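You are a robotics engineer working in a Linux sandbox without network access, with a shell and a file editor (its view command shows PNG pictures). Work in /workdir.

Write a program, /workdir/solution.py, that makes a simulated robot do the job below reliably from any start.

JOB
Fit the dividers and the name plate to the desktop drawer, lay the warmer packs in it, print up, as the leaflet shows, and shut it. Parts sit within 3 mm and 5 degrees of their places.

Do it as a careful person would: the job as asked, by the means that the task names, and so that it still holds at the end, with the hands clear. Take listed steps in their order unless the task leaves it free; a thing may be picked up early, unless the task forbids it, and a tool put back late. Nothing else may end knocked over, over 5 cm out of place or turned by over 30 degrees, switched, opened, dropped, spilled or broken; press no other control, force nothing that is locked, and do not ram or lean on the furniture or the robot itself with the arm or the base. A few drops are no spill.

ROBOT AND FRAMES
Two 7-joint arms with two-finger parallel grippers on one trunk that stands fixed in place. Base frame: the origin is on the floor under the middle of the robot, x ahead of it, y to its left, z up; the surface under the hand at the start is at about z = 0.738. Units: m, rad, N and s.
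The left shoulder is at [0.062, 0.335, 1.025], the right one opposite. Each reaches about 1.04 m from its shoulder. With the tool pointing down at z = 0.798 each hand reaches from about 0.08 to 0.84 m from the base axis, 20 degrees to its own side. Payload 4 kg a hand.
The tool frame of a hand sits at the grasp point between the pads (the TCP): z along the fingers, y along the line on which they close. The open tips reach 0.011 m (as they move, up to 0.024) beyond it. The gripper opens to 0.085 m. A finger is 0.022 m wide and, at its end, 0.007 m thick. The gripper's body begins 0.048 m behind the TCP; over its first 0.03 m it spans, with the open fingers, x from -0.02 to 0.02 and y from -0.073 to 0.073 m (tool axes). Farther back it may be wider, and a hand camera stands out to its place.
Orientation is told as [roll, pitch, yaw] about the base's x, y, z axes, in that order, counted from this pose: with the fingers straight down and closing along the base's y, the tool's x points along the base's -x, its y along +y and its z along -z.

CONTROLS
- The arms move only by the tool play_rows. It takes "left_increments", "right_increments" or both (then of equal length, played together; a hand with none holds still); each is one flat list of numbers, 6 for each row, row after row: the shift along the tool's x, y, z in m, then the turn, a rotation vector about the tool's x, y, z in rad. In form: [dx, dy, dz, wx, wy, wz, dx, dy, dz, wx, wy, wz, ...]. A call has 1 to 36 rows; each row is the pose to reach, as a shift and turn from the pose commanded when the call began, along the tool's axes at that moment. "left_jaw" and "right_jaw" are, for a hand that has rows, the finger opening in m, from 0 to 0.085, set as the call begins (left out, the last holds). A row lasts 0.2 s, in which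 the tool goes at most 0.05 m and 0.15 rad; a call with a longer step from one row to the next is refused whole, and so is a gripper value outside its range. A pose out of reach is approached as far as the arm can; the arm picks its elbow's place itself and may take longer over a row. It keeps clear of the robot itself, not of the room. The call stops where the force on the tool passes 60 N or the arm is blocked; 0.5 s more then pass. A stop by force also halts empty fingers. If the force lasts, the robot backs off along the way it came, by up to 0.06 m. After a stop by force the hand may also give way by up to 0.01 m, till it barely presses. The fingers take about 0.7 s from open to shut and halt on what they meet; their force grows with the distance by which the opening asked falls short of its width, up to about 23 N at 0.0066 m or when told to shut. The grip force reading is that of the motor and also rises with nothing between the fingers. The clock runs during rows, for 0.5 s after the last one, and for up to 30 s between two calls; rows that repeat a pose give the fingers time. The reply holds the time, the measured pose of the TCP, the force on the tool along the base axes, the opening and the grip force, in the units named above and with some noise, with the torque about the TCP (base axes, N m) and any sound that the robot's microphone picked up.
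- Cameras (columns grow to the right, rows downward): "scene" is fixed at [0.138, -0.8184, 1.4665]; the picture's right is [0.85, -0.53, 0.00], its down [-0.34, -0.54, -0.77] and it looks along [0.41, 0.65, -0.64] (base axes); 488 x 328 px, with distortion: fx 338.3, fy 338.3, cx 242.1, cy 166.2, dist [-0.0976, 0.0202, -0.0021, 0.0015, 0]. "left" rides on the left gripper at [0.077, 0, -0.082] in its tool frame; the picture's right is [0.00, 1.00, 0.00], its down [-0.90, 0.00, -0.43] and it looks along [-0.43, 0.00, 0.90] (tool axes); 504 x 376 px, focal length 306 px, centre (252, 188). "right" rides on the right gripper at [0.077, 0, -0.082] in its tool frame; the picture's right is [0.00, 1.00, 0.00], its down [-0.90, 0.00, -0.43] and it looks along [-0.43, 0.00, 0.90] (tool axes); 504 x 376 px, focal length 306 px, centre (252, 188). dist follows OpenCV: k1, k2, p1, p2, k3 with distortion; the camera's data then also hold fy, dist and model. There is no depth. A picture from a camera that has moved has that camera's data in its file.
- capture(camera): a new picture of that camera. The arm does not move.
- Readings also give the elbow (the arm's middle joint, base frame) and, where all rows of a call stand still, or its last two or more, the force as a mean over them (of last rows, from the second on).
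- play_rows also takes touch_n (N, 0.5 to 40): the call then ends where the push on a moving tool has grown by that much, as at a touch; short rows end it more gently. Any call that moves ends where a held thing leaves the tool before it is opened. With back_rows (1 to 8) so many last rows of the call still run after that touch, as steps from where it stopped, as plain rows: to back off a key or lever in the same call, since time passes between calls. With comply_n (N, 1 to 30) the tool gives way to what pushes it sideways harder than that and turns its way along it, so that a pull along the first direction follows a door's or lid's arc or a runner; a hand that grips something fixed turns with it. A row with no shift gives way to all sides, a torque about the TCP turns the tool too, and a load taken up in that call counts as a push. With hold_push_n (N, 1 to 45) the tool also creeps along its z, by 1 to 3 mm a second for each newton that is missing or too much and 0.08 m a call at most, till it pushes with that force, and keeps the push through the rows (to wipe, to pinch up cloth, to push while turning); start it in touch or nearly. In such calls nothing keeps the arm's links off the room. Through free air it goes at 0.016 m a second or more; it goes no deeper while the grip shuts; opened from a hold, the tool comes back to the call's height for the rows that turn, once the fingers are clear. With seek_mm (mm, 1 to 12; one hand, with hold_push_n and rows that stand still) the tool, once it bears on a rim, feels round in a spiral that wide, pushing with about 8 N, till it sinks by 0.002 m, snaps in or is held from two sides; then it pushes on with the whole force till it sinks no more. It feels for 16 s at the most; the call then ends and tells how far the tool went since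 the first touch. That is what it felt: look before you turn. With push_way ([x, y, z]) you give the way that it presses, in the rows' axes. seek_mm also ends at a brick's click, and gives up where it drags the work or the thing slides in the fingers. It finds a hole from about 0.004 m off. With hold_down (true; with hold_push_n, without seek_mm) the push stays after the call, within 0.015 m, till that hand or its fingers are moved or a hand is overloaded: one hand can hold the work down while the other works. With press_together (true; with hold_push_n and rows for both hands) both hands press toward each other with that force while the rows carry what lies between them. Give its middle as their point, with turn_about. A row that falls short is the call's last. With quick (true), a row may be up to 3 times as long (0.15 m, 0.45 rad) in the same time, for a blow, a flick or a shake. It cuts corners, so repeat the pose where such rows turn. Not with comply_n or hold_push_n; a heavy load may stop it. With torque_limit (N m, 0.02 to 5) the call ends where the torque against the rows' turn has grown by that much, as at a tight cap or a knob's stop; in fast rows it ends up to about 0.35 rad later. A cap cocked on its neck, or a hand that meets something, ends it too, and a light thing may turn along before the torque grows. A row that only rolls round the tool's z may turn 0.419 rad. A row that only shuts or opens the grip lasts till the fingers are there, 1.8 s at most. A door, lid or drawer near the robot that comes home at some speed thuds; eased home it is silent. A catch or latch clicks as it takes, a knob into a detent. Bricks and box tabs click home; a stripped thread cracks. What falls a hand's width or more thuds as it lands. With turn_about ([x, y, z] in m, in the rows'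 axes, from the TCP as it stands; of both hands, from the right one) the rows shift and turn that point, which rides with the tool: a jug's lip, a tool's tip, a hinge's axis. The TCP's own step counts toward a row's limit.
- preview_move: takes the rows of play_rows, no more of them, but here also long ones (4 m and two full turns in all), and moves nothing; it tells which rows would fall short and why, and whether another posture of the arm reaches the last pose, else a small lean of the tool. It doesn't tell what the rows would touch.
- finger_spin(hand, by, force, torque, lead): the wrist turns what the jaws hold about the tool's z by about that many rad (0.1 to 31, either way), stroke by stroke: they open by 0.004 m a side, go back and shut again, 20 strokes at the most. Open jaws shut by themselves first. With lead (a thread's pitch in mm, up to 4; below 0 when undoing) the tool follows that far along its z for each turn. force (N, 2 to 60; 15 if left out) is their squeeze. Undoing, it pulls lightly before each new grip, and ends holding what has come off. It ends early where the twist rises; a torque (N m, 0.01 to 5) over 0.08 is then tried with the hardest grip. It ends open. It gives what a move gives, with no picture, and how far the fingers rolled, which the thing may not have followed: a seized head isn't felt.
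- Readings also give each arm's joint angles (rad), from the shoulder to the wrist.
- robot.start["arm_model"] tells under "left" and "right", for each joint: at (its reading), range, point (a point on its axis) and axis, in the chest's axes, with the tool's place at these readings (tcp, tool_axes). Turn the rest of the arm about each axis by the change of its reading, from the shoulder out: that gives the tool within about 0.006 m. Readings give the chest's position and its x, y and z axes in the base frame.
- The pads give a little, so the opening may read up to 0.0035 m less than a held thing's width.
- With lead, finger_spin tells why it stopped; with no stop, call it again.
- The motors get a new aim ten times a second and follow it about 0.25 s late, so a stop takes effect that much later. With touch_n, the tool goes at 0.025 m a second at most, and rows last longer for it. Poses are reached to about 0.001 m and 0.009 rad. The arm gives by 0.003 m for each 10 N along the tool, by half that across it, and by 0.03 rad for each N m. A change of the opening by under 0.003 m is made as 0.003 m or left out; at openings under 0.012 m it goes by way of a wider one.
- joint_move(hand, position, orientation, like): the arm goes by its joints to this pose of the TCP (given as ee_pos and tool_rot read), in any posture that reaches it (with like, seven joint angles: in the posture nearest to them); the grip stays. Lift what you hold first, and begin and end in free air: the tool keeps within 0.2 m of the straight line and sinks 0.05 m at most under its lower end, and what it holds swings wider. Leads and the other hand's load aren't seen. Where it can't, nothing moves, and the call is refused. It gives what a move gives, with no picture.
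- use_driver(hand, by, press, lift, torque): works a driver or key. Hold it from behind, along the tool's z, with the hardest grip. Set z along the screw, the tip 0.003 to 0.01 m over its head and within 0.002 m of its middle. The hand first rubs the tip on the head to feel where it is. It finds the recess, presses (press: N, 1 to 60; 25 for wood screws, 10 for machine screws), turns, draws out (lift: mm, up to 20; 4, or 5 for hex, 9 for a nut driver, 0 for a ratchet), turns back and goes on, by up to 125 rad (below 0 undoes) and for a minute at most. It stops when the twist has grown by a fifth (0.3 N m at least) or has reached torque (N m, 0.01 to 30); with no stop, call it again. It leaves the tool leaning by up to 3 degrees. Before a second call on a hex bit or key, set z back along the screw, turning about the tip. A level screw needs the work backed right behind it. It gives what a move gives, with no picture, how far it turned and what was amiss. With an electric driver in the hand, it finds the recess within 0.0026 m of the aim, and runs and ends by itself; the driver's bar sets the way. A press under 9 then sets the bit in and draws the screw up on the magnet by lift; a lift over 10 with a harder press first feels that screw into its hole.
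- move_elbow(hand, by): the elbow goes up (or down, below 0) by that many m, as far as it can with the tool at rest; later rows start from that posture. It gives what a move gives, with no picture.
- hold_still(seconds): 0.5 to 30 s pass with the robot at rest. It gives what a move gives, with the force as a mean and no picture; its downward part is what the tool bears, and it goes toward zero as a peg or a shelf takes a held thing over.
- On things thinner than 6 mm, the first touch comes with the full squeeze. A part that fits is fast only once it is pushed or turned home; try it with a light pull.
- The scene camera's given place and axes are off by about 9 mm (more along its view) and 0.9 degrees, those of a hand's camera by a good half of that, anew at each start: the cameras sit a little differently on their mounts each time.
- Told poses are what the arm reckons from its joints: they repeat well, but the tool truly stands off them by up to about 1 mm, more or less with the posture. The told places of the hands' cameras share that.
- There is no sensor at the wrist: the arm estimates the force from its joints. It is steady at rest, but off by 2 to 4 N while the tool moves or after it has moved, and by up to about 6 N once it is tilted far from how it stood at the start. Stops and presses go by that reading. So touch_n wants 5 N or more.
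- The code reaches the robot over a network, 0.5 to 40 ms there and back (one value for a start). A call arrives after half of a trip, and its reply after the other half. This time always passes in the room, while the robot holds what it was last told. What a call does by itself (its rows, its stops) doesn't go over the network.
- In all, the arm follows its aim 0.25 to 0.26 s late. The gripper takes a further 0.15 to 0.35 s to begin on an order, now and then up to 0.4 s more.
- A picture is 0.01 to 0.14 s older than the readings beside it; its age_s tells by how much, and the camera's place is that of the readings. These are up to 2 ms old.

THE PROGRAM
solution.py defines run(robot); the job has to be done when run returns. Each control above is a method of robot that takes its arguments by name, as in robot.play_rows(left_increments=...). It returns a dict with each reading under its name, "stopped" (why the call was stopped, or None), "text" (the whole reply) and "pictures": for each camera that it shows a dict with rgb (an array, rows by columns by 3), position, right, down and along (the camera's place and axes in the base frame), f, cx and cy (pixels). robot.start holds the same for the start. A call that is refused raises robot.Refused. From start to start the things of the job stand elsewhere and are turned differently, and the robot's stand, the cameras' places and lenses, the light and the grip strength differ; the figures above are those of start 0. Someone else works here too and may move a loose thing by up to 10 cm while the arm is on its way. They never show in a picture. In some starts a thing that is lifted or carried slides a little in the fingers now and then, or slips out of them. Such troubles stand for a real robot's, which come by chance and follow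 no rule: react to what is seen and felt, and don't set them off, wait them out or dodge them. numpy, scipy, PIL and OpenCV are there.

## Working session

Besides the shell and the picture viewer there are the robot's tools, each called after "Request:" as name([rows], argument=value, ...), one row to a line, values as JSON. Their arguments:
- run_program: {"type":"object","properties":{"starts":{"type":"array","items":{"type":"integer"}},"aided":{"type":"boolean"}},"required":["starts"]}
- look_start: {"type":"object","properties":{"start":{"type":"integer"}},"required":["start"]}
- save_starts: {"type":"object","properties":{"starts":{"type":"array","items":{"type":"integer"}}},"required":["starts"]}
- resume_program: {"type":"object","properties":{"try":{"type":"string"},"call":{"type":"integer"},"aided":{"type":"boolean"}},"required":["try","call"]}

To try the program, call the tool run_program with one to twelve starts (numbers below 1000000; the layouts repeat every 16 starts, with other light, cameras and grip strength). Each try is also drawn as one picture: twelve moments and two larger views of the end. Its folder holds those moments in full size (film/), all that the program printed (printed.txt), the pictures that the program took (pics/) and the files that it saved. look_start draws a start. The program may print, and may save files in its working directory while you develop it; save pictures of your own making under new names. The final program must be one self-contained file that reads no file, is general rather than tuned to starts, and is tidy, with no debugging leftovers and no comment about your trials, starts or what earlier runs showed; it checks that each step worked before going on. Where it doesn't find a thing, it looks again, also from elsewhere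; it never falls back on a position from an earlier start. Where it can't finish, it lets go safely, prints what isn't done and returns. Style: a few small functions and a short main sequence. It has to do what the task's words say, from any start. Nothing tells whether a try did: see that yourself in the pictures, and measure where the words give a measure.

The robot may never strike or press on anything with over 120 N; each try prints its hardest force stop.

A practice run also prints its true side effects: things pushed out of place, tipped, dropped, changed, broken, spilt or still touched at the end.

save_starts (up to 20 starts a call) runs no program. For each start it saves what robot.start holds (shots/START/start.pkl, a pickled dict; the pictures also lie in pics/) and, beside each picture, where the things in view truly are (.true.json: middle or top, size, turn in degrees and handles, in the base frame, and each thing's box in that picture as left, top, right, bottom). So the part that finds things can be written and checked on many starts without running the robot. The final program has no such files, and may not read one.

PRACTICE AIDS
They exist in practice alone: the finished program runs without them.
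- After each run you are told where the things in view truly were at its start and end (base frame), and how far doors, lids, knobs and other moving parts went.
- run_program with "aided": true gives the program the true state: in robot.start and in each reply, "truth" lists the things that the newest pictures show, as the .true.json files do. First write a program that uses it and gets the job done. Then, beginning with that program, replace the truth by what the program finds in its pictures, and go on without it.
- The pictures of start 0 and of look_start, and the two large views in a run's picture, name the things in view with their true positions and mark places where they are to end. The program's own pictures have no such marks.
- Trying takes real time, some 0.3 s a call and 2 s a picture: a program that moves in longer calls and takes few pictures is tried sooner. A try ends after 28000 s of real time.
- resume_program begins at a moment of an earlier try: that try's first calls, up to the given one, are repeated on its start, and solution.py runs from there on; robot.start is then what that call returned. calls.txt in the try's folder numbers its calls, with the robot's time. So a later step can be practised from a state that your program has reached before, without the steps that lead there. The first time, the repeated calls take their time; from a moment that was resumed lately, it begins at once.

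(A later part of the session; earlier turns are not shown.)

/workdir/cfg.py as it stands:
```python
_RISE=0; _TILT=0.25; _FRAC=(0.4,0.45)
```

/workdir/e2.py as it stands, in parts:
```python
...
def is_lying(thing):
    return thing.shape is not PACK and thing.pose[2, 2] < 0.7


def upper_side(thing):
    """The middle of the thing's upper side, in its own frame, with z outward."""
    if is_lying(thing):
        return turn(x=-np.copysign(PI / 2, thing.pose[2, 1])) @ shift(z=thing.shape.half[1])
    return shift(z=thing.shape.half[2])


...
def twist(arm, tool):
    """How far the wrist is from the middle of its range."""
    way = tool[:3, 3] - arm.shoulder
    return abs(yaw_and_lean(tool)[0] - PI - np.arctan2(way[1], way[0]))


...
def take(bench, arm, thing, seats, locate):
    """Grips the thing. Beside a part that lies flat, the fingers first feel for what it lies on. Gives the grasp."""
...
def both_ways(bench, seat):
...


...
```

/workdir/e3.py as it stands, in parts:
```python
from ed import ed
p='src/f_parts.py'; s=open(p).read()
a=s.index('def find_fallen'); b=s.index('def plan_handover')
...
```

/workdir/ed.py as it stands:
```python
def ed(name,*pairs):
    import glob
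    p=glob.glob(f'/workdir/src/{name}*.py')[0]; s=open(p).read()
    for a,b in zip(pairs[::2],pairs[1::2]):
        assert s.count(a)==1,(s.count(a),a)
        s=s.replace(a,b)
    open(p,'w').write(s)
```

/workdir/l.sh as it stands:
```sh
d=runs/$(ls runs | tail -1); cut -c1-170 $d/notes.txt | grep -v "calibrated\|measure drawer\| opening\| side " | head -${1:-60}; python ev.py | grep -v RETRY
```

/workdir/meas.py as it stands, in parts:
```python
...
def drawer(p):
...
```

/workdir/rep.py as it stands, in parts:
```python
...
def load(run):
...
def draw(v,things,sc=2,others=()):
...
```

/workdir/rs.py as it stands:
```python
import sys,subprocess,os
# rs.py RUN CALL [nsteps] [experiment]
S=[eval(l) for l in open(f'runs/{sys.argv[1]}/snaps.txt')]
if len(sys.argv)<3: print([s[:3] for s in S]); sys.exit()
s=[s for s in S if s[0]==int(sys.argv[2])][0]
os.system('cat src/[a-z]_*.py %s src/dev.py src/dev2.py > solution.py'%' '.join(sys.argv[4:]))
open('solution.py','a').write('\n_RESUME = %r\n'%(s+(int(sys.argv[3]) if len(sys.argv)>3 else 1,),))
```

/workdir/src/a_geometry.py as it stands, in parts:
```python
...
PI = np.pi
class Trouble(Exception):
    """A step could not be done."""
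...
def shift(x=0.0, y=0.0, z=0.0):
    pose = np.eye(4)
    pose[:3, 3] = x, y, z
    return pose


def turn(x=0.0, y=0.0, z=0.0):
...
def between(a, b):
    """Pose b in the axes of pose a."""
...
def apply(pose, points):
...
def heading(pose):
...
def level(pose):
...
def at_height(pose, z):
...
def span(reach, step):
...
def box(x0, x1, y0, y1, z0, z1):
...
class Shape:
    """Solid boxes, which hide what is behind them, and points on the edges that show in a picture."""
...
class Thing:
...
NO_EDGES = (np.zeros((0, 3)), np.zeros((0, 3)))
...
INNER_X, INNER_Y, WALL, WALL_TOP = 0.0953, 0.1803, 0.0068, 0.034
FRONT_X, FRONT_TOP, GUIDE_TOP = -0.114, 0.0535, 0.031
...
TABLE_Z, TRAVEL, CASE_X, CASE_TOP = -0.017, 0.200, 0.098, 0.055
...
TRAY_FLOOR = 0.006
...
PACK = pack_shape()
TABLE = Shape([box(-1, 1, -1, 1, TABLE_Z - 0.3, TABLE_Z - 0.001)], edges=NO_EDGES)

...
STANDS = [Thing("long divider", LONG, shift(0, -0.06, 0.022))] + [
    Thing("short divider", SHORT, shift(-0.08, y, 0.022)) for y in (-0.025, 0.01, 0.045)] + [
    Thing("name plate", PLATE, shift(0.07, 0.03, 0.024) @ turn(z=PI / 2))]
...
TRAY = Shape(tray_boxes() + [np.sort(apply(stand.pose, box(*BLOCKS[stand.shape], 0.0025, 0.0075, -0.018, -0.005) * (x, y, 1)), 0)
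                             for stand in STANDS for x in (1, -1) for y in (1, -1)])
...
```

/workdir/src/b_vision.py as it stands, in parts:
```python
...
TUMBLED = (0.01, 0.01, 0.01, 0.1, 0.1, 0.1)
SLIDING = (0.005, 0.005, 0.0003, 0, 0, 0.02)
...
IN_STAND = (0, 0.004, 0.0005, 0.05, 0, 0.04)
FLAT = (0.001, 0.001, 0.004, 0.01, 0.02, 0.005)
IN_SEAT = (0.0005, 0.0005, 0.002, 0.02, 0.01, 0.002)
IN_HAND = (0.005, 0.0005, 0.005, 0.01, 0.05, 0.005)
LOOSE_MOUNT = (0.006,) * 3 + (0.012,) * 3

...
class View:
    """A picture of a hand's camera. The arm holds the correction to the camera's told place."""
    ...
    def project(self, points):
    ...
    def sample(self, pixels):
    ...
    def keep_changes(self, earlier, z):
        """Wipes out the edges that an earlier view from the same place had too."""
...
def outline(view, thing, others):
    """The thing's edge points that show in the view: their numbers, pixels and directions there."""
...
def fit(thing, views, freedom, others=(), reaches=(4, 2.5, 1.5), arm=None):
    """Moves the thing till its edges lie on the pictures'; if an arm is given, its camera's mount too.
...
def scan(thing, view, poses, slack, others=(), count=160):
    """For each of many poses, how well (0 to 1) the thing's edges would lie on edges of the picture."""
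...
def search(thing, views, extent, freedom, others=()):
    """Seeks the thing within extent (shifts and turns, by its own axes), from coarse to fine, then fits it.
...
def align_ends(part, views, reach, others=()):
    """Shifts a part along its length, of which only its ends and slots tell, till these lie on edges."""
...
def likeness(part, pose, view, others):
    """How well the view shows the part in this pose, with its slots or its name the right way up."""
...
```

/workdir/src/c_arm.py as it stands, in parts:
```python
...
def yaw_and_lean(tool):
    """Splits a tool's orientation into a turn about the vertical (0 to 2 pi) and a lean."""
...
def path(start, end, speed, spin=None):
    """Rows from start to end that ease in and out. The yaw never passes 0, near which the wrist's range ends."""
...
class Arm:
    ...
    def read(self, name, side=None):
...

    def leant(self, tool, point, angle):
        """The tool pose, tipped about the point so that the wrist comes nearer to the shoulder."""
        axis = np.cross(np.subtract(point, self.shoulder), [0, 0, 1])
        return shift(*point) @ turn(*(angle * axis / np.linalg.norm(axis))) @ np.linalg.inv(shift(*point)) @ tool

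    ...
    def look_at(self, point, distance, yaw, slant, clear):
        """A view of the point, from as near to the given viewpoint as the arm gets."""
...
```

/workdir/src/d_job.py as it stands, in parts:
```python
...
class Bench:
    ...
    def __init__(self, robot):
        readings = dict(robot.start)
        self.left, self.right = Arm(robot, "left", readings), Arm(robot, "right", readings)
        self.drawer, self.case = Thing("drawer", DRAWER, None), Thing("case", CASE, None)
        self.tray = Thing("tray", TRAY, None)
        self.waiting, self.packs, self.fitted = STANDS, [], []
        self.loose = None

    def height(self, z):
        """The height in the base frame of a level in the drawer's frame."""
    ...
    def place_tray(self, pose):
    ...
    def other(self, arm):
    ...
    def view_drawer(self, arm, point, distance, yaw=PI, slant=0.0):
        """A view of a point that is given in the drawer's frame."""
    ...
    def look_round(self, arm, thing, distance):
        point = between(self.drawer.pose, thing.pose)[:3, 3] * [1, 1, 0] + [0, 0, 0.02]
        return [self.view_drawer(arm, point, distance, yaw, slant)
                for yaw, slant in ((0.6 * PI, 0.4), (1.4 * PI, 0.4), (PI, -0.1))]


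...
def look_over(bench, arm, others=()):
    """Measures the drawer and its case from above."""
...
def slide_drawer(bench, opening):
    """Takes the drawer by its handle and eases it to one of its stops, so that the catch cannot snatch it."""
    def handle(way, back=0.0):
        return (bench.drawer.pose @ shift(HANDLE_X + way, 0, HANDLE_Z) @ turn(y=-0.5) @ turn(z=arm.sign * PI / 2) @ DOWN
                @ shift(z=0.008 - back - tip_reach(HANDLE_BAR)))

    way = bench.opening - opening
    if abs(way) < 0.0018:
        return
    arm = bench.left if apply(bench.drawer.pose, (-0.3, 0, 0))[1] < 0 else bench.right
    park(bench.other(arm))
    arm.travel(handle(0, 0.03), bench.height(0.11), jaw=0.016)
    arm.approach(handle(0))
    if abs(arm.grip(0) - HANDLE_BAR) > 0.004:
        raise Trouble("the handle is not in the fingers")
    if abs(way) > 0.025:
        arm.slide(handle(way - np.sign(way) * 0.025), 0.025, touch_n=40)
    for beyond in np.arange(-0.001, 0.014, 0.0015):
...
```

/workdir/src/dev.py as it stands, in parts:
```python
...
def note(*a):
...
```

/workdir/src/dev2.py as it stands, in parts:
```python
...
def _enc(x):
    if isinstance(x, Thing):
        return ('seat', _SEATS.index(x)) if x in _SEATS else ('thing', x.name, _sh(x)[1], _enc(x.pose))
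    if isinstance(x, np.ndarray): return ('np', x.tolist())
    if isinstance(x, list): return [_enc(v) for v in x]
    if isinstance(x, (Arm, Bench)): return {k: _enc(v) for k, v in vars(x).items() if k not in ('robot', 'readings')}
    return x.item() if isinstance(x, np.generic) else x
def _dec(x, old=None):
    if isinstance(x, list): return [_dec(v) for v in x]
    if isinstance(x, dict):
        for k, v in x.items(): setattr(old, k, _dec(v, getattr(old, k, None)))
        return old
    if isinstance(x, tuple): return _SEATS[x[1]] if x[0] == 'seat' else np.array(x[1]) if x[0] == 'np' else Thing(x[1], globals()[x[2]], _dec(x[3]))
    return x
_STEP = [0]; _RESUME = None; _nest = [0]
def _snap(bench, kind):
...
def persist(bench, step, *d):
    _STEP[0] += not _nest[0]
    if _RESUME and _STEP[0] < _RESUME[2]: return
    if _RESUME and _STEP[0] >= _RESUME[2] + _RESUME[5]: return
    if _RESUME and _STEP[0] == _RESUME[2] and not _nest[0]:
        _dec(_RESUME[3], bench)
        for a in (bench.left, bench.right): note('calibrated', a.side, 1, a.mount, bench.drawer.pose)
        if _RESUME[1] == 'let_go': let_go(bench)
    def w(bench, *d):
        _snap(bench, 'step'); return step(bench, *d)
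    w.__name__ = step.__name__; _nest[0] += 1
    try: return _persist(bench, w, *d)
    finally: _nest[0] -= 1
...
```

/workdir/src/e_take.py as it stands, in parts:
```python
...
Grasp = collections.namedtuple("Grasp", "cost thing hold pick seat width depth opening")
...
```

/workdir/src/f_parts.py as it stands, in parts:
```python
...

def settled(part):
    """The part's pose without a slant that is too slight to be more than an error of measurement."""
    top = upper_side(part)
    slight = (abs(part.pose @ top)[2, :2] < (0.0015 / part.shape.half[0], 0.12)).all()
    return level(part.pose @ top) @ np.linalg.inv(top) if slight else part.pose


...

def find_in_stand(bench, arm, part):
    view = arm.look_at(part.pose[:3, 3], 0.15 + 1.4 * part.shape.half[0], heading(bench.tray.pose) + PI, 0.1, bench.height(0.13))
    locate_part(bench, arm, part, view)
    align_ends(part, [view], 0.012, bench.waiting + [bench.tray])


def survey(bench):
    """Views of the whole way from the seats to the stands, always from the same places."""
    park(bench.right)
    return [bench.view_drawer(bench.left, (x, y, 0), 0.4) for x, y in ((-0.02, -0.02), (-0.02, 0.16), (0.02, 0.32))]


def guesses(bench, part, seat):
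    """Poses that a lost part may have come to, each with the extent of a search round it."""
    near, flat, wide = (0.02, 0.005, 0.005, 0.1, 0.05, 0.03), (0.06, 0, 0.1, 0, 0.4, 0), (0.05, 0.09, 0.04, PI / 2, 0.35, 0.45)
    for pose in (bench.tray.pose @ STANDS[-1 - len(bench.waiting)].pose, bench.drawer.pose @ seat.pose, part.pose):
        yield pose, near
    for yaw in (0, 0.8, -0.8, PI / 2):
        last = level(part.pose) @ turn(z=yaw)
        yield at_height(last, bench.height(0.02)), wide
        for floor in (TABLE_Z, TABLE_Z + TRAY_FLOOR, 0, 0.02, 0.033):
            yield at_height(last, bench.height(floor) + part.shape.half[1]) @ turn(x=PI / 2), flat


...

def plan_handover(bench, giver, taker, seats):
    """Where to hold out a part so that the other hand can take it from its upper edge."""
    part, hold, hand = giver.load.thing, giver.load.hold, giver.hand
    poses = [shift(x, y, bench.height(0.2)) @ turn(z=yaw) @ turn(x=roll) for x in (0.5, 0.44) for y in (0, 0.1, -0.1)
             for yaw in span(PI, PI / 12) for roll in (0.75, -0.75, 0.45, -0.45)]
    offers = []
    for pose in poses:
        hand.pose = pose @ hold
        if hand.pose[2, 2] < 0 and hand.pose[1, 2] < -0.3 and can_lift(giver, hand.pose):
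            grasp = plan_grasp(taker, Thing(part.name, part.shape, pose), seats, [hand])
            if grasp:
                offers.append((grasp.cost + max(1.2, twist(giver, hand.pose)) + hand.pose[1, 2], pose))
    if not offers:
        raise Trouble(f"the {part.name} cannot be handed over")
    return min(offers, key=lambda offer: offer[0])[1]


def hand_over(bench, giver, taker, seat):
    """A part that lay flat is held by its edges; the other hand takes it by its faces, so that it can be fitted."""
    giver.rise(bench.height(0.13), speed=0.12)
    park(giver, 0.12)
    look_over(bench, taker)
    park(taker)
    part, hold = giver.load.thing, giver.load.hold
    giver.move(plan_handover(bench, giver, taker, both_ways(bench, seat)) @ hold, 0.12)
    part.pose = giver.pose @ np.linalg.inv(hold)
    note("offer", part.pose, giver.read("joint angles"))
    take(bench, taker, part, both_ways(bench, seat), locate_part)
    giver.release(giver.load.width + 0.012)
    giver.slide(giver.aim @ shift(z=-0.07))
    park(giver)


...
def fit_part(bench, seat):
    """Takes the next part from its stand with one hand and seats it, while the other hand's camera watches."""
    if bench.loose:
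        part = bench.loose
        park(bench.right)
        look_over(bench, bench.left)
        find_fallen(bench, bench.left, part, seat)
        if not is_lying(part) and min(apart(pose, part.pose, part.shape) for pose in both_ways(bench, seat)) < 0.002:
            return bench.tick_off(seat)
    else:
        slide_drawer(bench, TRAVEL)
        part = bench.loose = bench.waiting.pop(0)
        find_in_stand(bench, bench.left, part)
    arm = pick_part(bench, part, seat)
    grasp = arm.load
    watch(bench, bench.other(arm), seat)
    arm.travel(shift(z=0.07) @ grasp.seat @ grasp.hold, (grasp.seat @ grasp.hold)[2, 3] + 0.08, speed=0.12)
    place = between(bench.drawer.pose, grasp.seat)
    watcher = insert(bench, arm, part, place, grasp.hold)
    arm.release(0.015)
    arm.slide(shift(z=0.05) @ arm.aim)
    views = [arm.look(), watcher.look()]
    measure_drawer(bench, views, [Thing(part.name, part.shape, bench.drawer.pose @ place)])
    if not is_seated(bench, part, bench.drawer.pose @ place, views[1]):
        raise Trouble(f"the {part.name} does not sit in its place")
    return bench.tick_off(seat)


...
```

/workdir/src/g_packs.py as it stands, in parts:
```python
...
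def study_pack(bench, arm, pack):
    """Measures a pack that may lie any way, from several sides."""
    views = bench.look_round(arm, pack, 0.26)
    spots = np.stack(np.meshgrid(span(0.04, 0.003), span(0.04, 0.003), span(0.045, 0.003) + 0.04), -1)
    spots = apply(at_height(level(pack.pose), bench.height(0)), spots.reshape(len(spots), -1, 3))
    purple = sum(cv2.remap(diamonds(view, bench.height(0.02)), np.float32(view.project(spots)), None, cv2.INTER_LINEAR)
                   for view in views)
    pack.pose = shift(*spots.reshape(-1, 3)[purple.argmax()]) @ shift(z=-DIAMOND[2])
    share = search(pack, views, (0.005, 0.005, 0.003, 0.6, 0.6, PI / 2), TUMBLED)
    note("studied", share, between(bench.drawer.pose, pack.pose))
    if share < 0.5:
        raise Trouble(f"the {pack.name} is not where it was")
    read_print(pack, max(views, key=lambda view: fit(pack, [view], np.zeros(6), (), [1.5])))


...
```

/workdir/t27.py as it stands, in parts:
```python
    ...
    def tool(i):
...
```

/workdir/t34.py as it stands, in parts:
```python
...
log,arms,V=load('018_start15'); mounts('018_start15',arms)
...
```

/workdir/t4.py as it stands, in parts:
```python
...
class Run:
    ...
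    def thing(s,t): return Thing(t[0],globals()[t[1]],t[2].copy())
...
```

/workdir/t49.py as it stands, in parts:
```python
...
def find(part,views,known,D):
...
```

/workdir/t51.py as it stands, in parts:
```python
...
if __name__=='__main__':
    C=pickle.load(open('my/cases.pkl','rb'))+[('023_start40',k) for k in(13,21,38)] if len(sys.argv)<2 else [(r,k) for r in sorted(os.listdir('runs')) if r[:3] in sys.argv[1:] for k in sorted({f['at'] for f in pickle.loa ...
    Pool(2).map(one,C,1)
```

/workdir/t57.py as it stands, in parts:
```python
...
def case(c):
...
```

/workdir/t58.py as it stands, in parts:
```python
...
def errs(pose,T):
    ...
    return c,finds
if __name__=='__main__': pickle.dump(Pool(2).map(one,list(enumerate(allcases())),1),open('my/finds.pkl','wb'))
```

```bash
cd /workdir && python - <<'E'
from ed import ed
s=open('src/f_parts.py').read()
a=s.index('def guesses'); b=s.index('def plan_handover')
s=s[:a]+'''def find_change(bench, part, views):
    """The likeliest pose of a part that has come to lie anywhere since the survey before it was picked."""
    half, known, finds = part.shape.half, bench.known(), []
    for view, earlier in zip(views, bench.surveyed):
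        view.keep_changes(earlier, bench.height(0))
    for flat, floor in itertools.product((True, False), (TABLE_Z + 0.003, 0, WALL_TOP / 2, WALL_TOP)):
        found = Thing(part.name, part.shape, bench.drawer.pose @ shift(0.04, 0.15, floor + half[2 - flat]) @ turn(x=flat * PI / 2))
        search(found, views, (0.24, 0, 0.4, 0, 1.8, 0) if flat else (0.24, 0.4, 0, 0, 0, 1.8), FIXED)
        search(found, views, (0.6 * half[0], 0.012, 0.012, 0.9, 0.02 / half[0], 0.02 / half[0]), TUMBLED)
        align_ends(found, views, 0.6 * half[0], known)
        share = fit(found, views, TUMBLED, known, (2.5, 1.5))
        shown = [len(outline(view, found, known)[0]) / len(part.shape.points) for view in views]
        fresh = np.dot(shown, [scan(found, view, found.pose[None], 0, known)[0] for view in views]) / (sum(shown) + 0.1)
        if apply(found.pose, part.shape.points)[:, 2].min() > bench.height(TABLE_Z - 0.005):
            finds.append((share + fresh, found.pose))
    merit, pose = max(finds, key=lambda find: find[0], default=(0, None))
    note("change", merit)
    return pose if merit > 1.1 else part.pose


def study_part(bench, part):
    """Measures a part that may lie any way, from several sides. Shadows run beside its edges, so it tries several fits."""
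    views, known = bench.look_round(bench.left, part, 0.22 + part.shape.half[0]), bench.known()
    trials = [Thing(part.name, part.shape, part.pose @ shift(z=z) @ turn(x=roll)) for z in span(0.008, 0.004) for roll in span(0.3, 0.3)]
    part.pose = max(trials, key=lambda trial: fit(trial, views, TUMBLED, known, (2.5, 1.5))).pose
    align_ends(part, views, 0.012, known)
    share = fit(part, views, TUMBLED, known, [1.5])
    note("way up", [sum(likeness(part, pose, view, known) for view in views).round(2) for pose in (part.pose, part.pose @ turn(x=PI))])
    part.pose = max((part.pose, part.pose @ turn(x=PI)),
                    key=lambda pose: sum(likeness(part, pose, view, known) for view in views) + 0.02 * pose[2, 2])
    note("FALLEN", part.name, share, between(bench.drawer.pose, part.pose))
    part.pose = settled(part)
    if share < 0.7:
        raise Trouble(f"the {part.name} is not to be seen")


def find_fallen(bench, part):
    """Seeks a lost part: in its stand, wherever the scene has changed, and else where it was last."""
    views, tray = survey(bench), Thing("tray", TRAY, bench.tray.pose)
    if search(tray, views, (0.01, 0.01, 0, 0, 0, 0.04), SLIDING, bench.known()) > 0.5:
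        bench.place_tray(tray.pose)
    stood = Thing(part.name, part.shape, bench.tray.pose @ STANDS[-1 - len(bench.waiting)].pose)
    in_stand = search(stood, views, (0.02, 0.003, 0.003, 0.15, 0.05, 0.03), TUMBLED, bench.known()) > 0.78
    part.pose = stood.pose if in_stand else find_change(bench, part, views)
    study_part(bench, part)


'''+s[b:]
open('src/f_parts.py','w').write(s)
ed('f_','find_fallen(bench, bench.left, part, seat)','find_fallen(bench, part)',
'''        part = bench.loose = bench.waiting.pop(0)
''','''        bench.surveyed = survey(bench)
        part = bench.loose = bench.waiting.pop(0)
''','''[bench.view_drawer(bench.left, (x, y, 0), 0.4) for x, y in ((-0.02, -0.02), (-0.02, 0.16), (0.02, 0.32))]''',
'''[bench.view_drawer(bench.left, (x, y, 0), 0.4, slant=slant)
            for x, y, slant in ((-0.04, -0.02, -0.3), (-0.02, 0.16, 0), (0.02, 0.3, 0))]''')
ed('b_','LOOSE_MOUNT = ','FIXED = (0,) * 6\nLOOSE_MOUNT = ')
ed('g_','np.zeros(6), (), [1.5]','FIXED, (), [1.5]')
ed('d_','''        self.loose = None

    def height''','''        self.loose = self.surveyed = None

    def height''','''        point = between(self.drawer.pose, thing.pose)[:3, 3] * [1, 1, 0] + [0, 0, 0.02]
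        return [self.view_drawer(arm, point, distance, yaw, slant)
                for yaw, slant in ((0.6 * PI, 0.4), (1.4 * PI, 0.4), (PI, -0.1))]
''','''        """Views of a thing from above and from both its long sides."""
        point = np.minimum(thing.pose[:3, 3], [2, 2, self.height(WALL_TOP)])
        across = min(heading(thing.pose) % PI + np.array([-0.5, 0.5, 1.5]) * PI, key=lambda yaw: abs(yaw - arm.easy_yaw(point)))
        return [arm.look_at(point, distance, across, slant, self.height(0.11)) for slant in (-0.35, 0.03, 0.42)]
''')
ed('c_','''    def leant(self''','''    def easy_yaw(self, point):
        """The tool's yaw over the point with the wrist in the middle of its range."""
        return PI + np.arctan2(point[1] - self.shoulder[1], point[0] - self.shoulder[0])

    def leant(self''')
ed('e_','''    way = tool[:3, 3] - arm.shoulder
    return abs(yaw_and_lean(tool)[0] - PI - np.arctan2(way[1], way[0]))''','''    return abs(yaw_and_lean(tool)[0] - arm.easy_yaw(tool[:3, 3]))''')
# dev: keep surveyed views in snapshots
ed('dev2','''    if isinstance(x, np.ndarray): return ('np', x.tolist())''','''    if isinstance(x, View): return ('view', getattr(x, 'run', None), x.call)
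    if isinstance(x, Grasp): return ('grasp', _enc(list(x)))
    if isinstance(x, np.ndarray): return ('np', x.tolist())''',
'''    if isinstance(x, tuple): return _SEATS''','''    if isinstance(x, tuple) and x[0] == 'grasp': return Grasp(*_dec(x[1]))
    if isinstance(x, tuple) and x[0] == 'view':
        import base64, zlib
        v = View(_pk.loads(zlib.decompress(base64.b64decode(x[3]))), _BENCH[0].left, []); v.run, v.call = x[1:3]; return v
    if isinstance(x, tuple): return _SEATS''',"        _dec(_RESUME[3], bench)","        _BENCH[:] = [bench]; _dec(_RESUME[3], bench)\n        for a in (bench.left, bench.right): a.load = a.load and a.load._replace(thing=bench.loose)","_STEP = [0];","_BENCH = []; _STEP = [0];")
s=open('rs.py').read()
s=s.replace("os.system(","""import pickle,zlib,base64
if s[3].get('surveyed'):
    r=s[3]['surveyed'][0][1] or sys.argv[1]; log=pickle.load(open(f'runs/{r}/log.pkl','rb'))
    s[3]['surveyed']=[('view',r,v[2],base64.b64encode(zlib.compress(pickle.dumps(log[v[2]][2]['pictures']['left']))).decode()) for v in s[3]['surveyed']]
os.system(""")
open('rs.py','w').write(s)
E
grep -B3 "RETRY" runs/028*/notes.txt | cut -c1-200; python rs.py 022_start40 96 1 ex9.py cfg.py
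```

```text
runs/028_start1/notes.txt-71 down [-1.3 -0.1 1.2 5.6 -0.4 -1.0] (-0.5 -1.2 4.6)
runs/028_start1/notes.txt-75 measure drawer left (0.848 0.796) [-0.0 0.0 0.1 0.0 0.0 -0.6] [-0.0 0.0 0.1 0.0 0.0 -0.6]
runs/028_start1/notes.txt-75 SEATED long divider 0.629 [0.1 0.0 -0.5 -2.8 -0.6 0.2]
runs/028_start1/notes.txt:75 RETRY fit_part the long divider does not sit in its place
```

Request:
resume_program(try="022_start40", call=96, aided=true)

```text
start 40: the program ran to its end; ended at 502 s after 142 calls; force stops 0; side effects: none; picture: runs/029_start40/film.png
truly, at the start (base frame, m): long divider middle [0.576, 0.434, 0.759], turned 10.0 degrees; short divider middle [0.491, 0.454, 0.759], turned 10.0 degrees; short divider middle [0.485, 0.489, 0.759], turned 10.0 degrees; short divider middle [0.479, 0.523, 0.759], turned 10.0 degrees; name plate middle [0.629, 0.535, 0.761], turned -80.0 degrees; foot warmer pack middle [0.531, -0.139, 0.753], turned -76.0 degrees; foot warmer pack middle [0.637, -0.209, 0.753], turned -77.0 degrees; foot warmer pack middle [0.728, -0.192, 0.753], turned 104.0 degrees; foot warmer pack middle [0.802, -0.088, 0.753], turned -75.0 degrees; hand warmer pack middle [0.547, -0.226, 0.753], turned -83.0 degrees; hand warmer pack middle [0.621, -0.122, 0.753], turned 99.0 degrees; hand warmer pack middle [0.712, -0.105, 0.753], turned -82.0 degrees; hand warmer pack middle [0.818, -0.175, 0.753], turned -81.0 degrees; desktop drawer middle [0.535, 0.151, 0.765], slid to 0.1892 (shut 0.0, open 0.2); divider tray middle [0.566, 0.493, 0.746], turned -80.0 degrees; desktop drawer unit middle [0.76, 0.198, 0.773], turned -78.0 degrees
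truly, at the end (base frame, m): long divider middle [0.564, 0.155, 0.77], turned -78.0 degrees; short divider middle [0.546, 0.243, 0.77], turned 12.0 degrees; short divider middle [0.47, 0.367, 0.739], turned 10.0 degrees; short divider middle [0.479, 0.522, 0.759], turned 10.0 degrees; name plate middle [0.629, 0.535, 0.761], turned -80.0 degrees; foot warmer pack middle [0.531, -0.139, 0.753], turned -76.0 degrees; foot warmer pack middle [0.637, -0.209, 0.753], turned -77.0 degrees; foot warmer pack middle [0.728, -0.192, 0.753], turned 104.0 degrees; foot warmer pack middle [0.802, -0.088, 0.753], turned -75.0 degrees; hand warmer pack middle [0.547, -0.226, 0.753], turned -83.0 degrees; hand warmer pack middle [0.621, -0.122, 0.753], turned 99.0 degrees; hand warmer pack middle [0.712, -0.105, 0.753], turned -82.0 degrees; hand warmer pack middle [0.818, -0.175, 0.753], turned -81.0 degrees; desktop drawer middle [0.529, 0.147, 0.765], slid to 0.1948 (shut 0.0, open 0.2); divider tray middle [0.566, 0.492, 0.746], turned -80.0 degrees; desktop drawer unit middle [0.76, 0.197, 0.773], turned -78.0 degrees
truly, parts that move: desktop drawer slides from 0 (shut) to 200 (open) mm: 189.2 at the start, 189.2 to 200 on the way, 194.8 at the end
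Stopped: the fingers meet something beside the short divider. Not done: fit the short divider, fit the short divider, measure the cells, lay a foot warmer pack, lay a foot warmer pack, lay a foot warmer pack, lay a foot warmer pack, lay a hand warmer pack, lay a hand warmer pack, lay a hand warmer pack, lay a hand warmer pack, press the dividers home, fit the name plate, shut the drawer.
```

```bash
cd /workdir && sh l.sh 70
```

```text
11 part 1
14 part 0.9956
14 located short divider [-0.0 -0.0 0.2 0.0 0.0 -0.2] (-0 0 0) 0.018
16 part 1
16 located short divider [-0.0 -0.2 0.3 0.0 0.0 -0.9] (-0 0 0) 0.018
19 grip 0.0041 (24.4) (0 1.3 0.9) [0.1 0.1 0.7 -0.0 0.0 -4.3]
23 DROP travel 0.4118
24 RETRY fit_part dev drop
37 change 1.344
43 way up [np.float32(1.82), np.float32(1.74)]
43 FALLEN short divider 0.7126 [-4.0 215.1 -13.9 -1716.8 26.4 -13.0]
43 drag short divider [-4.0 215.1 -13.9 -1716.8 26.4 -13.0] [40.4 189.9 -13.9 -1716.8 26.4 -13.0]
46 drag touch [0.3 0.1 0.3 -0.0 -0.0 -3.0] [0.3 0.1 0.3 -0.0 -0.0 -3.0] (-1.7 -0.8 0.6)
47 dragged [-2.7 2.1 0.4 -3.0 -2.0 2.0] (-6.1 2.5 6.7)
48 RETRY fit_part the fingers cannot get at the short divider
59 change 1.324
65 way up [np.float32(1.98), np.float32(2.24)]
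65 FALLEN short divider 0.7637 [2.3 208.2 -14.1 -1613.4 -54.3 61.3]
65 RETRY fit_part the fingers cannot get at the short divider
73 change 1.317
79 way up [np.float32(1.96), np.float32(2.24)]
79 FALLEN short divider 0.7852 [2.1 208.0 -14.3 -1580.3 -56.5 60.1]
79 RETRY fit_part the fingers cannot get at the short divider
87 change 1.325
93 way up [np.float32(1.96), np.float32(2.23)]
93 FALLEN short divider 0.778 [1.8 208.0 -14.0 -1597.7 -56.9 62.0]
93 drag short divider [1.8 208.0 -14.0 -1570.0 -59.2 59.2] [0.6 224.0 -14.0 -1570.8 -0.0 -0.0]
96 drag touch [-0.0 -0.4 0.5 2.0 0.0 1.6] [-0.0 -0.4 0.5 2.0 0.0 1.6] (1.1 0.7 1.3)
97 dragged [0.8 -0.6 0.7 0.0 4.0 -0.8] (1.2 -2.8 5.6)
98 RETRY fit_part the fingers cannot get at the short divider
109 change 1.216
115 way up [np.float32(2.11), np.float32(2.25)]
115 FALLEN short divider 0.8344 [-0.1 223.5 -11.2 -1384.0 19.2 -17.5]
118 part 0.875
118 located short divider [1.3 -1.3 -0.4 -0.1 1.5 0.8] (0.16 0.14 0) 0.035
123 part 0.8493
123 located short divider [0.1 0.0 0.1 -0.3 -0.9 0.3] (0.18 0.04 0) 0.035
126 touch [1.2 -1.1 -8.5 -13.3 2.8 1.2] (0.4 1.7 9.2)
126 drag short divider [1.4 223.0 -10.0 -1384.3 20.5 -17.0] [-43.6 224.1 -10.0 -1384.3 20.5 -17.0]
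131 drag touch [-0.2 -0.8 4.6 -0.0 0.0 -2.0] [-0.2 -0.8 4.6 -0.0 0.0 -2.0] (0.7 0.2 1.5)
132 dragged [0.3 -1.7 4.8 7.0 -0.0 -2.0] (4.2 0.4 6.3)
133 RETRY fit_part the fingers meet something beside the short divider
029_start40 calls 143 placed 2 worst short divider [1.6 0.2 0.1] yaw 0 tilt 0 open 0.1948
   45 pick_part>drag_clear>slide: touch
   125 pick_part>take>slide: touch
   130 pick_part>drag_clear>slide: touch
    P: Stopped: the fingers meet something beside the short divider. Not done: fit the short divider, fit t
```

```bash
cd /workdir && cat > t60.py <<'E'
from t58 import *
import sys
R=Run(sys.argv[1]); rows=[]
for at in map(int,sys.argv[2:]):
    f=R.sel('study_part',at,at)[-1]; t,vs,o=R.get(f); t.pose=f['after']
    T=min([x for v in vs for x in v.truth if x['name']==t.name],key=lambda x:np.linalg.norm(x['centre']-t.pose[:3,3])); print(at,errs(t.pose,T),T['tilt'],apply(np.linalg.inv(o[0].pose),T['centre'])*1000)
    ims=[]
    for v in vs:
        for th in ([],[t]):
            im=draw(v,th,1.6,o); c=(v.project(t.pose[:3,3])*1.6).astype(int); x=int(np.clip(c[0]-230,0,im.shape[1]-460)); y=int(np.clip(c[1]-65,0,im.shape[0]-130)); ims.append(im[y:y+130,x:x+460])
    rows+=[np.hstack(ims[0::2]),np.hstack(ims[1::2])]
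cv2.imwrite('my/d1.png',np.vstack(rows))
E
python t60.py 029_start40 43 65 115
```

```text
43 [-0.23  0.23 -5.94  0.44  8.38] 90 [ -3.65 220.95 -14.59]
65 [-0.44  0.79  0.44  0.1  -2.47] 90 [  2.75 208.68 -14.94]
115 [-0.7   3.49 -0.89  0.52 10.7 ] 90 [  0.62 223.28 -14.84]
```

View /workdir/my/d1.png

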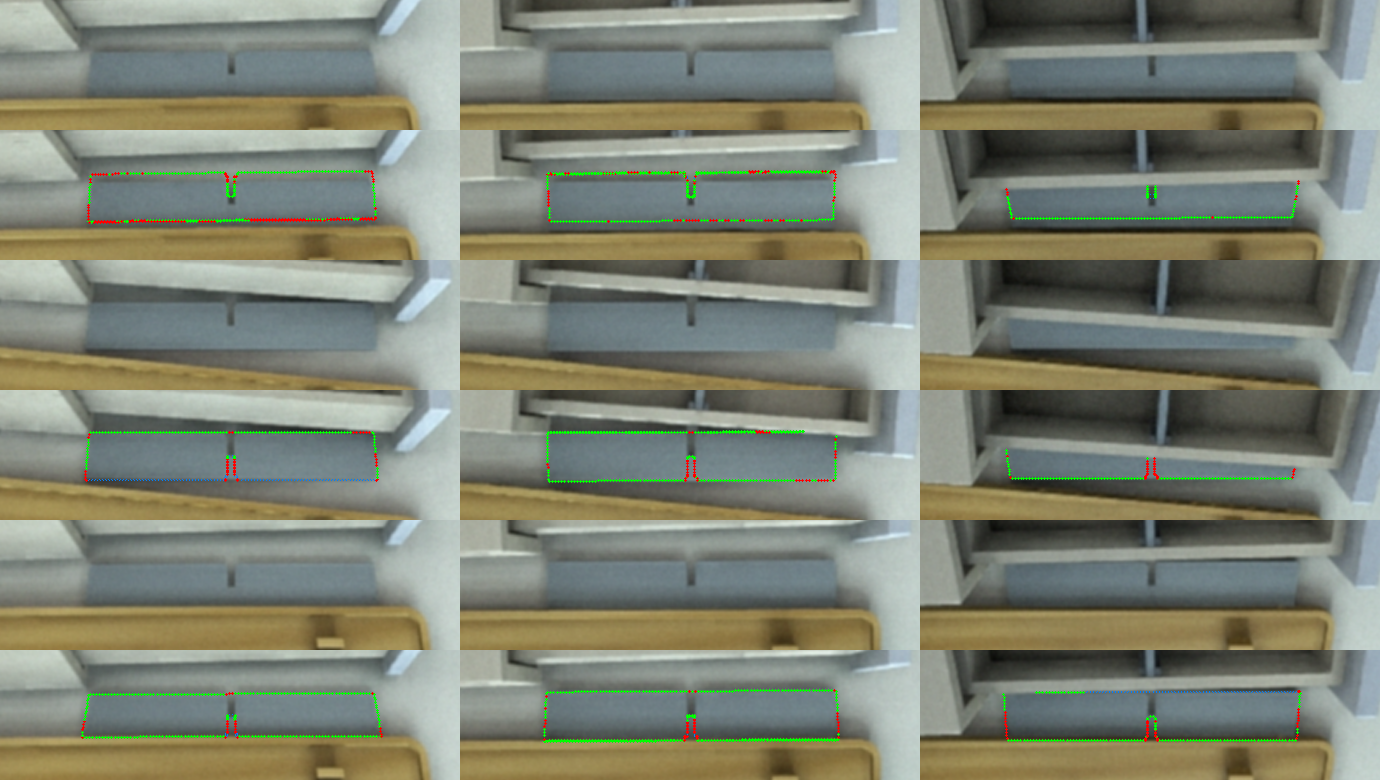

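```bash
cd /workdir && cat > t61.py <<'E'
from t58 import *
def CASES():
    out=[]
    for c,finds in pickle.load(open('my/finds.pkl','rb')): out.append(('A',c,finds))
    for r in sorted(os.listdir('runs')):
        if r[:3]>='029' and os.path.exists(f'runs/{r}/fits.pkl'):
            out+=[('B',(r,at),None) for at in sorted({f['at'] for f in pickle.load(open(f'runs/{r}/fits.pkl','rb')) if f['by']=='study_part'})]
    return out
def get(a):
    k,c,finds=a
    if k=='A':
        bench,part,E,views,C,T=case(c); known=bench.known()
        m=lambda f:f['share']+np.dot(f['like'],f['n'])/(sum(f['n'])+1e-9)-(f['low']<-.004)
        part.pose=bench.tray.pose@STANDS[-1-len(bench.waiting)].pose
        if search(part,views,(0.02, 0.003, 0.003, 0.15, 0.05, 0.03),TUMBLED,known)<0.8: part.pose=max(finds,key=m)['pose']
        return part,C,known,T
    R=Run(c[0]); F=R.sel('study_part',c[1],c[1]); part,C,known=R.get(F[-1]); G=[f for f in R.fits if f['at']==c[1]]; part.pose=G[7]['before'][2] if len(G)>7 else G[0]['before'][2]
    T=min([x for v in C for x in v.truth if x['name']==part.name],key=lambda x:np.linalg.norm(x['centre']-part.pose[:3,3]))
    return part,C,known,T
def crisp(part,views,others,boost=3,k=20):
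    num=den=0
    for view in views:
        index,pixels,run=outline(view,part,others)
        if not len(index): continue
        length=np.linalg.norm(run,axis=1)+1e-9; along=run/length[:,None]; normal=along[:,::-1]*[1,-1]
        c=view.sample(pixels[:,None,None]+span(3,2)[:0,None,None].sum()+np.array([-3,-1,1,3])[:,None,None]*normal[:,None,None]+span(3,1)[:,None]*along[:,None,None]).mean(2)
        l=np.log(abs(c)+30)*150; l=l+(boost-1)*(l-l.mean(2,keepdims=True))
        d=np.linalg.norm(np.diff(l,axis=1),axis=2); s=np.maximum(d[:,1]-(d[:,0]+d[:,2])/2,0)
        num+=(s/(s+k))@length; den+=length.sum()
    return num/(den+1e-9)
def one(a):
    part,C,known,T=get(a)
    trials = [Thing(part.name, part.shape, part.pose @ shift(0,y,z) @ turn(x=roll)) for z in span(0.008, 0.004) for roll in (0, .3, -.3) for y in(0,.004,-.004)]
    out=[]
    for t in trials:
        s=fit(t,C,TUMBLED,known,(2.5,1.5)); out.append((errs(t.pose,T),s,[crisp(t,C,known,b,k) for b in(1,3) for k in(5,20)],t.pose))
    return a[1],part.name,out
if __name__=='__main__':
    A=Pool(2).map(one,CASES(),1); pickle.dump(A,open('my/tr.pkl','wb'))
    sz=lambda e:np.hypot(e[1],e[2])+abs(e[4])*.28
    for i,(c,n,O) in enumerate(A):
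        r=[min(sz(o[0]) for o in O),sz(max(O,key=lambda o:o[1])[0])]+[sz(max(O,key=lambda o:o[2][j])[0]) for j in range(4)]
        if max(r)>2.6: print(i,n[:5],np.array(r).round(1))
E
time OMP_NUM_THREADS=1 python t61.py
```

```text
2 name  [0.7 2.  6.5 2.  6.5 2. ]
4 short [0.4 0.5 7.8 7.  0.5 0.5]
7 name  [1.  3.4 1.5 1.5 1.5 1.5]
8 short [0.6 0.9 1.  1.  3.  1. ]
15 name  [0.6 1.4 4.5 4.5 4.5 4.5]
16 short [1.8 2.5 2.9 1.8 2.5 1.8]
19 short [1.7 1.7 4.  4.  2.4 2.4]
22 name  [1.5 4.5 4.5 4.5 4.5 4.5]
25 short [1.3 1.7 2.8 1.9 2.8 1.9]
29 short [0.8 6.9 7.1 6.9 6.9 6.9]
31 name  [1.2 3.2 1.3 1.3 1.3 1.3]
36 short [0.7 6.6 6.6 6.6 3.9 3.9]
real	1m17.713s
user	2m29.197s
sys	0m1.794s
```

```bash
cd /workdir && cat > t62.py <<'E'
from t61 import *
def one(a):
    part,C,known,T=get(a); out=[]
    if abs(part.pose[2,1])>0.8:
      top=upper_side(part); flat=level(part.pose@top)@np.linalg.inv(top); z0=known[0].pose[2,3]
      for fl in (TABLE_Z,TABLE_Z+TRAY_FLOOR,0,0.02,0.032,WALL_TOP):
        if abs(z0+fl+part.shape.half[1]-part.pose[2,3])<0.012:
          for z in span(0.008,0.004):
            t=Thing(part.name,part.shape,at_height(flat,z0+fl+part.shape.half[1])@shift(z=z)); s=fit(t,C,(0.01,0.0002,0.01,0.003,0.1,0.002),known,(2.5,1.5)); out.append((errs(t.pose,T),s,[crisp(t,C,known,b,k) for b in(1,3) for k in(5,20)],t.pose))
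    return T['tilt'],out
if __name__=='__main__':
    B=Pool(2).map(one,CASES(),1); A=pickle.load(open('my/tr.pkl','rb'))
    sz=lambda e:np.hypot(e[1],e[2])+abs(e[4])*.28
    for i,((c,n,O),(tilt,F)) in enumerate(zip(A,B)):
        o=max(O,key=lambda o:o[1]); f=max(F,key=lambda o:o[1],default=None)
        if f: print(i,n[:5],tilt,'free %.2f %.2f %.1f'%(o[1],o[2][3],sz(o[0])),' flat %.2f %.2f %.1f'%(f[1],f[2][3],sz(f[0])))
E
time OMP_NUM_THREADS=1 python t62.py
```

```text
0 short 90 free 0.96 0.69 1.7  flat 0.95 0.68 0.3
1 short 90 free 0.98 0.64 1.6  flat 0.96 0.61 1.4
3 long  93 free 0.87 0.55 1.2  flat 0.71 0.38 12.6
5 short 77 free 0.88 0.64 0.6  flat 0.74 0.51 6.3
6 short 97 free 0.90 0.51 0.7  flat 0.67 0.27 8.8
7 name  90 free 0.97 0.46 3.4  flat 0.96 0.45 0.6
8 short 90 free 0.96 0.61 0.9  flat 0.97 0.63 0.9
10 name  90 free 0.99 0.78 1.4  flat 0.98 0.75 0.9
11 long  93 free 0.95 0.60 2.6  flat 0.73 0.44 4.1
12 short 90 free 0.98 0.78 1.5  flat 0.97 0.77 0.6
13 short 95 free 0.94 0.57 0.4  flat 0.69 0.33 3.4
15 name  90 free 0.99 0.60 1.4  flat 0.98 0.65 0.6
16 short 90 free 0.96 0.51 2.5  flat 0.96 0.51 1.6
19 short 90 free 0.94 0.52 1.7  flat 0.94 0.52 1.5
21 short 78 free 0.95 0.67 1.6  flat 0.75 0.46 6.3
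22 name  90 free 1.00 0.76 4.5  flat 0.99 0.73 0.9
23 short 90 free 0.98 0.81 1.7  flat 0.97 0.77 1.5
25 short 88 free 0.97 0.68 1.7  flat 0.69 0.44 2.1
26 name  116 free 0.98 0.69 1.4  flat 0.65 0.29 18.8
29 short 90 free 0.96 0.75 6.9  flat 0.95 0.66 0.4
30 short 102 free 0.92 0.78 1.2  flat 0.80 0.59 5.7
31 name  90 free 0.99 0.73 3.2  flat 0.98 0.76 0.7
32 short 90 free 0.93 0.60 1.0  flat 0.94 0.60 0.2
33 short 90 free 0.78 0.51 1.5  flat 0.74 0.49 0.5
34 short 90 free 0.81 0.50 1.1  flat 0.76 0.48 0.5
35 short 90 free 0.78 0.50 1.7  flat 0.76 0.48 0.6
36 short 90 free 0.83 0.51 6.6  flat 0.80 0.48 0.2
real	0m28.293s
user	0m53.881s
sys	0m1.606s
```

```bash
cd /workdir && python - <<'E'
from ed import ed
s=open('src/f_parts.py').read()
a=s.index('def study_part'); b=s.index('def find_fallen')
s=s[:a]+'''def study_part(bench, part):
    """Measures a part that may lie any way, from several sides. Shadows run beside its edges, so it tries many fits."""
    views, known = bench.look_round(bench.left, part, 0.22 + part.shape.half[0]), bench.known()
    trials, finds = [(part.pose @ shift(0, y) @ turn(x=roll), TUMBLED) for y in span(0.004, 0.004) for roll in span(0.3, 0.3)], []
    if is_lying(part):
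        trials += [(at_height(levelled(part), bench.height(floor) + part.shape.half[1]), FLAT) for floor in FLOORS]
    for (pose, freedom), z in itertools.product(trials, span(0.008, 0.004)):
        part.pose = pose @ shift(z=z)
        finds.append((fit(part, views, freedom, known, (2.5, 1.5)) + 0.08 * (freedom is FLAT), part.pose, freedom))
    _, part.pose, freedom = max(finds, key=lambda find: find[0])
    align_ends(part, views, 0.012, known)
    note("way up", np.array([sum(likeness(part, pose, view, known) for view in views) for pose in (part.pose, part.pose @ turn(x=PI))]))
    part.pose = max((part.pose, part.pose @ turn(x=PI)),
                    key=lambda pose: sum(likeness(part, pose, view, known) for view in views) + 0.02 * pose[2, 2])
    share = fit(part, views, freedom, known, [1.5])
    note("FALLEN", part.name, share, between(bench.drawer.pose, part.pose))
    if share < 0.7:
        raise Trouble(f"the {part.name} is not to be seen")


'''+s[b:]
a=s.index('def settled'); b=s.index('def find_in_stand')
s=s[:a]+'''def levelled(part):
    return level(part.pose @ upper_side(part)) @ np.linalg.inv(upper_side(part))


def locate_part(bench, arm, part, view):
    others = bench.known()
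    if is_lying(part):
        share = search(part, [view], (0, 0, 0.002, 0, 0.01, 0), (0.001,) + FLAT[1:], others)
    else:
        share = search(part, [view], (0, 0.006, 0, 0, 0, 0.2 if bench.other(arm).load else 0.03), IN_STAND, others)
        if (abs(part.pose[2, :2]) < (0.0015 / part.shape.half[0], 0.12)).all():
            part.pose = levelled(part)
    note("part", share)
    if share < 0.4:
        raise Trouble(f"the {part.name} is not where it was")


'''+s[b:]
open('src/f_parts.py','w').write(s)
ed('b_','FLAT = (0.001, 0.001, 0.004, 0.01, 0.02, 0.005)','FLAT = (0.01, 0.0002, 0.01, 0.002, 0.1, 0.001)')
ed('a_','''TABLE = Shape([box(-1, 1, -1, 1, TABLE_Z - 0.3, TABLE_Z - 0.001)], edges=NO_EDGES)''',
'''TABLE = Shape([box(-1, 1, -1, 1, TABLE_Z - 0.3, TABLE_Z - 0.001), box(FRONT_X, CASE_X, -0.187, 0.187, TABLE_Z, -0.001),
               box(CASE_X, 0.313, -0.2, 0.2, TABLE_Z, CASE_TOP - 0.001)], edges=NO_EDGES)        # with the hollows of the unit filled
FLOORS = (TABLE_Z, TABLE_Z + TRAY_FLOOR, 0, 0.02, 0.032, WALL_TOP, CASE_TOP)                    # where a part can lie flat''')
ed('d_','''arm = bench.left if apply(bench.drawer.pose, (-0.3, 0, 0))[1] < 0 else bench.right''','''arm = bench.left if apply(bench.drawer.pose, (-0.3, 0, 0))[1] < 0 and not bench.left.load else bench.right''')
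ed('f_','''        look_over(bench, bench.left)
        find_fallen''','''        look_over(bench, bench.left)
        slide_drawer(bench, TRAVEL)
        find_fallen''','''    look_over(bench, taker)
''','''    look_over(bench, taker)
    slide_drawer(bench, TRAVEL)
''','''    take(bench, taker, part, both_ways(bench, seat), locate_part)
''','''    grasp = take(bench, taker, part, both_ways(bench, seat), locate_part)
    taker.load = grasp._replace(pick=grasp.seat @ grasp.hold)
''')
E
python rs.py 029_start40; python rs.py 029_start40 23 1
```

```text
[(0, 'step', 4), (23, 'let_go', 4), (26, 'step', 4), (47, 'let_go', 4), (50, 'step', 4), (64, 'let_go', 4), (64, 'step', 4), (78, 'let_go', 4), (78, 'step', 4), (97, 'let_go', 4), (100, 'step', 4), (132, 'let_go', 4)]
```

Request:
resume_program(try="029_start40", call=23, aided=true)

```text
start 40: the program ran to its end; ended at 813 s after 432 calls; force stops 0; side effects: none; picture: runs/030_start40/film.png
truly, at the start (base frame, m): long divider middle [0.576, 0.434, 0.759], turned 10.0 degrees; short divider middle [0.491, 0.454, 0.759], turned 10.0 degrees; short divider middle [0.485, 0.489, 0.759], turned 10.0 degrees; short divider middle [0.479, 0.523, 0.759], turned 10.0 degrees; name plate middle [0.629, 0.535, 0.761], turned -80.0 degrees; foot warmer pack middle [0.531, -0.139, 0.753], turned -76.0 degrees; foot warmer pack middle [0.637, -0.209, 0.753], turned -77.0 degrees; foot warmer pack middle [0.728, -0.192, 0.753], turned 104.0 degrees; foot warmer pack middle [0.802, -0.088, 0.753], turned -75.0 degrees; hand warmer pack middle [0.547, -0.226, 0.753], turned -83.0 degrees; hand warmer pack middle [0.621, -0.122, 0.753], turned 99.0 degrees; hand warmer pack middle [0.712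, -0.105, 0.753], turned -82.0 degrees; hand warmer pack middle [0.818, -0.175, 0.753], turned -81.0 degrees; desktop drawer middle [0.535, 0.151, 0.765], slid to 0.1892 (shut 0.0, open 0.2); divider tray middle [0.566, 0.493, 0.746], turned -80.0 degrees; desktop drawer unit middle [0.76, 0.198, 0.773], turned -78.0 degrees
truly, at the end (base frame, m): long divider middle [0.576, 0.433, 0.759], turned 10.0 degrees; short divider middle [0.494, 0.453, 0.759], turned 10.0 degrees; short divider middle [0.563, 0.158, 0.77], turned 12.0 degrees; short divider middle [0.479, 0.522, 0.759], turned 10.0 degrees; name plate middle [0.629, 0.534, 0.761], turned -80.0 degrees; foot warmer pack middle [0.531, -0.139, 0.753], turned -76.0 degrees; foot warmer pack middle [0.637, -0.209, 0.753], turned -77.0 degrees; foot warmer pack middle [0.728, -0.192, 0.753], turned 104.0 degrees; foot warmer pack middle [0.802, -0.088, 0.753], turned -75.0 degrees; hand warmer pack middle [0.547, -0.226, 0.753], turned -83.0 degrees; hand warmer pack middle [0.621, -0.122, 0.753], turned 99.0 degrees; hand warmer pack middle [0.712, -0.105, 0.753], turned -82.0 degrees; hand warmer pack middle [0.818, -0.175, 0.753], turned -81.0 degrees; divider tray middle [0.566, 0.492, 0.746], turned -80.0 degrees; desktop drawer middle [0.528, 0.15, 0.765], slid to 0.1962 (shut 0.0, open 0.2)
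truly, parts that move: desktop drawer slides from 0 (shut) to 200 (open) mm: 189.2 at the start, 189.2 to 200 on the way, 196.2 at the end
Stopped: the short divider does not go into its guides. Not done: fit the short divider, fit the short divider, measure the cells, lay a foot warmer pack, lay a foot warmer pack, lay a foot warmer pack, lay a foot warmer pack, lay a hand warmer pack, lay a hand warmer pack, lay a hand warmer pack, lay a hand warmer pack, press the dividers home, fit the name plate, shut the drawer.
```

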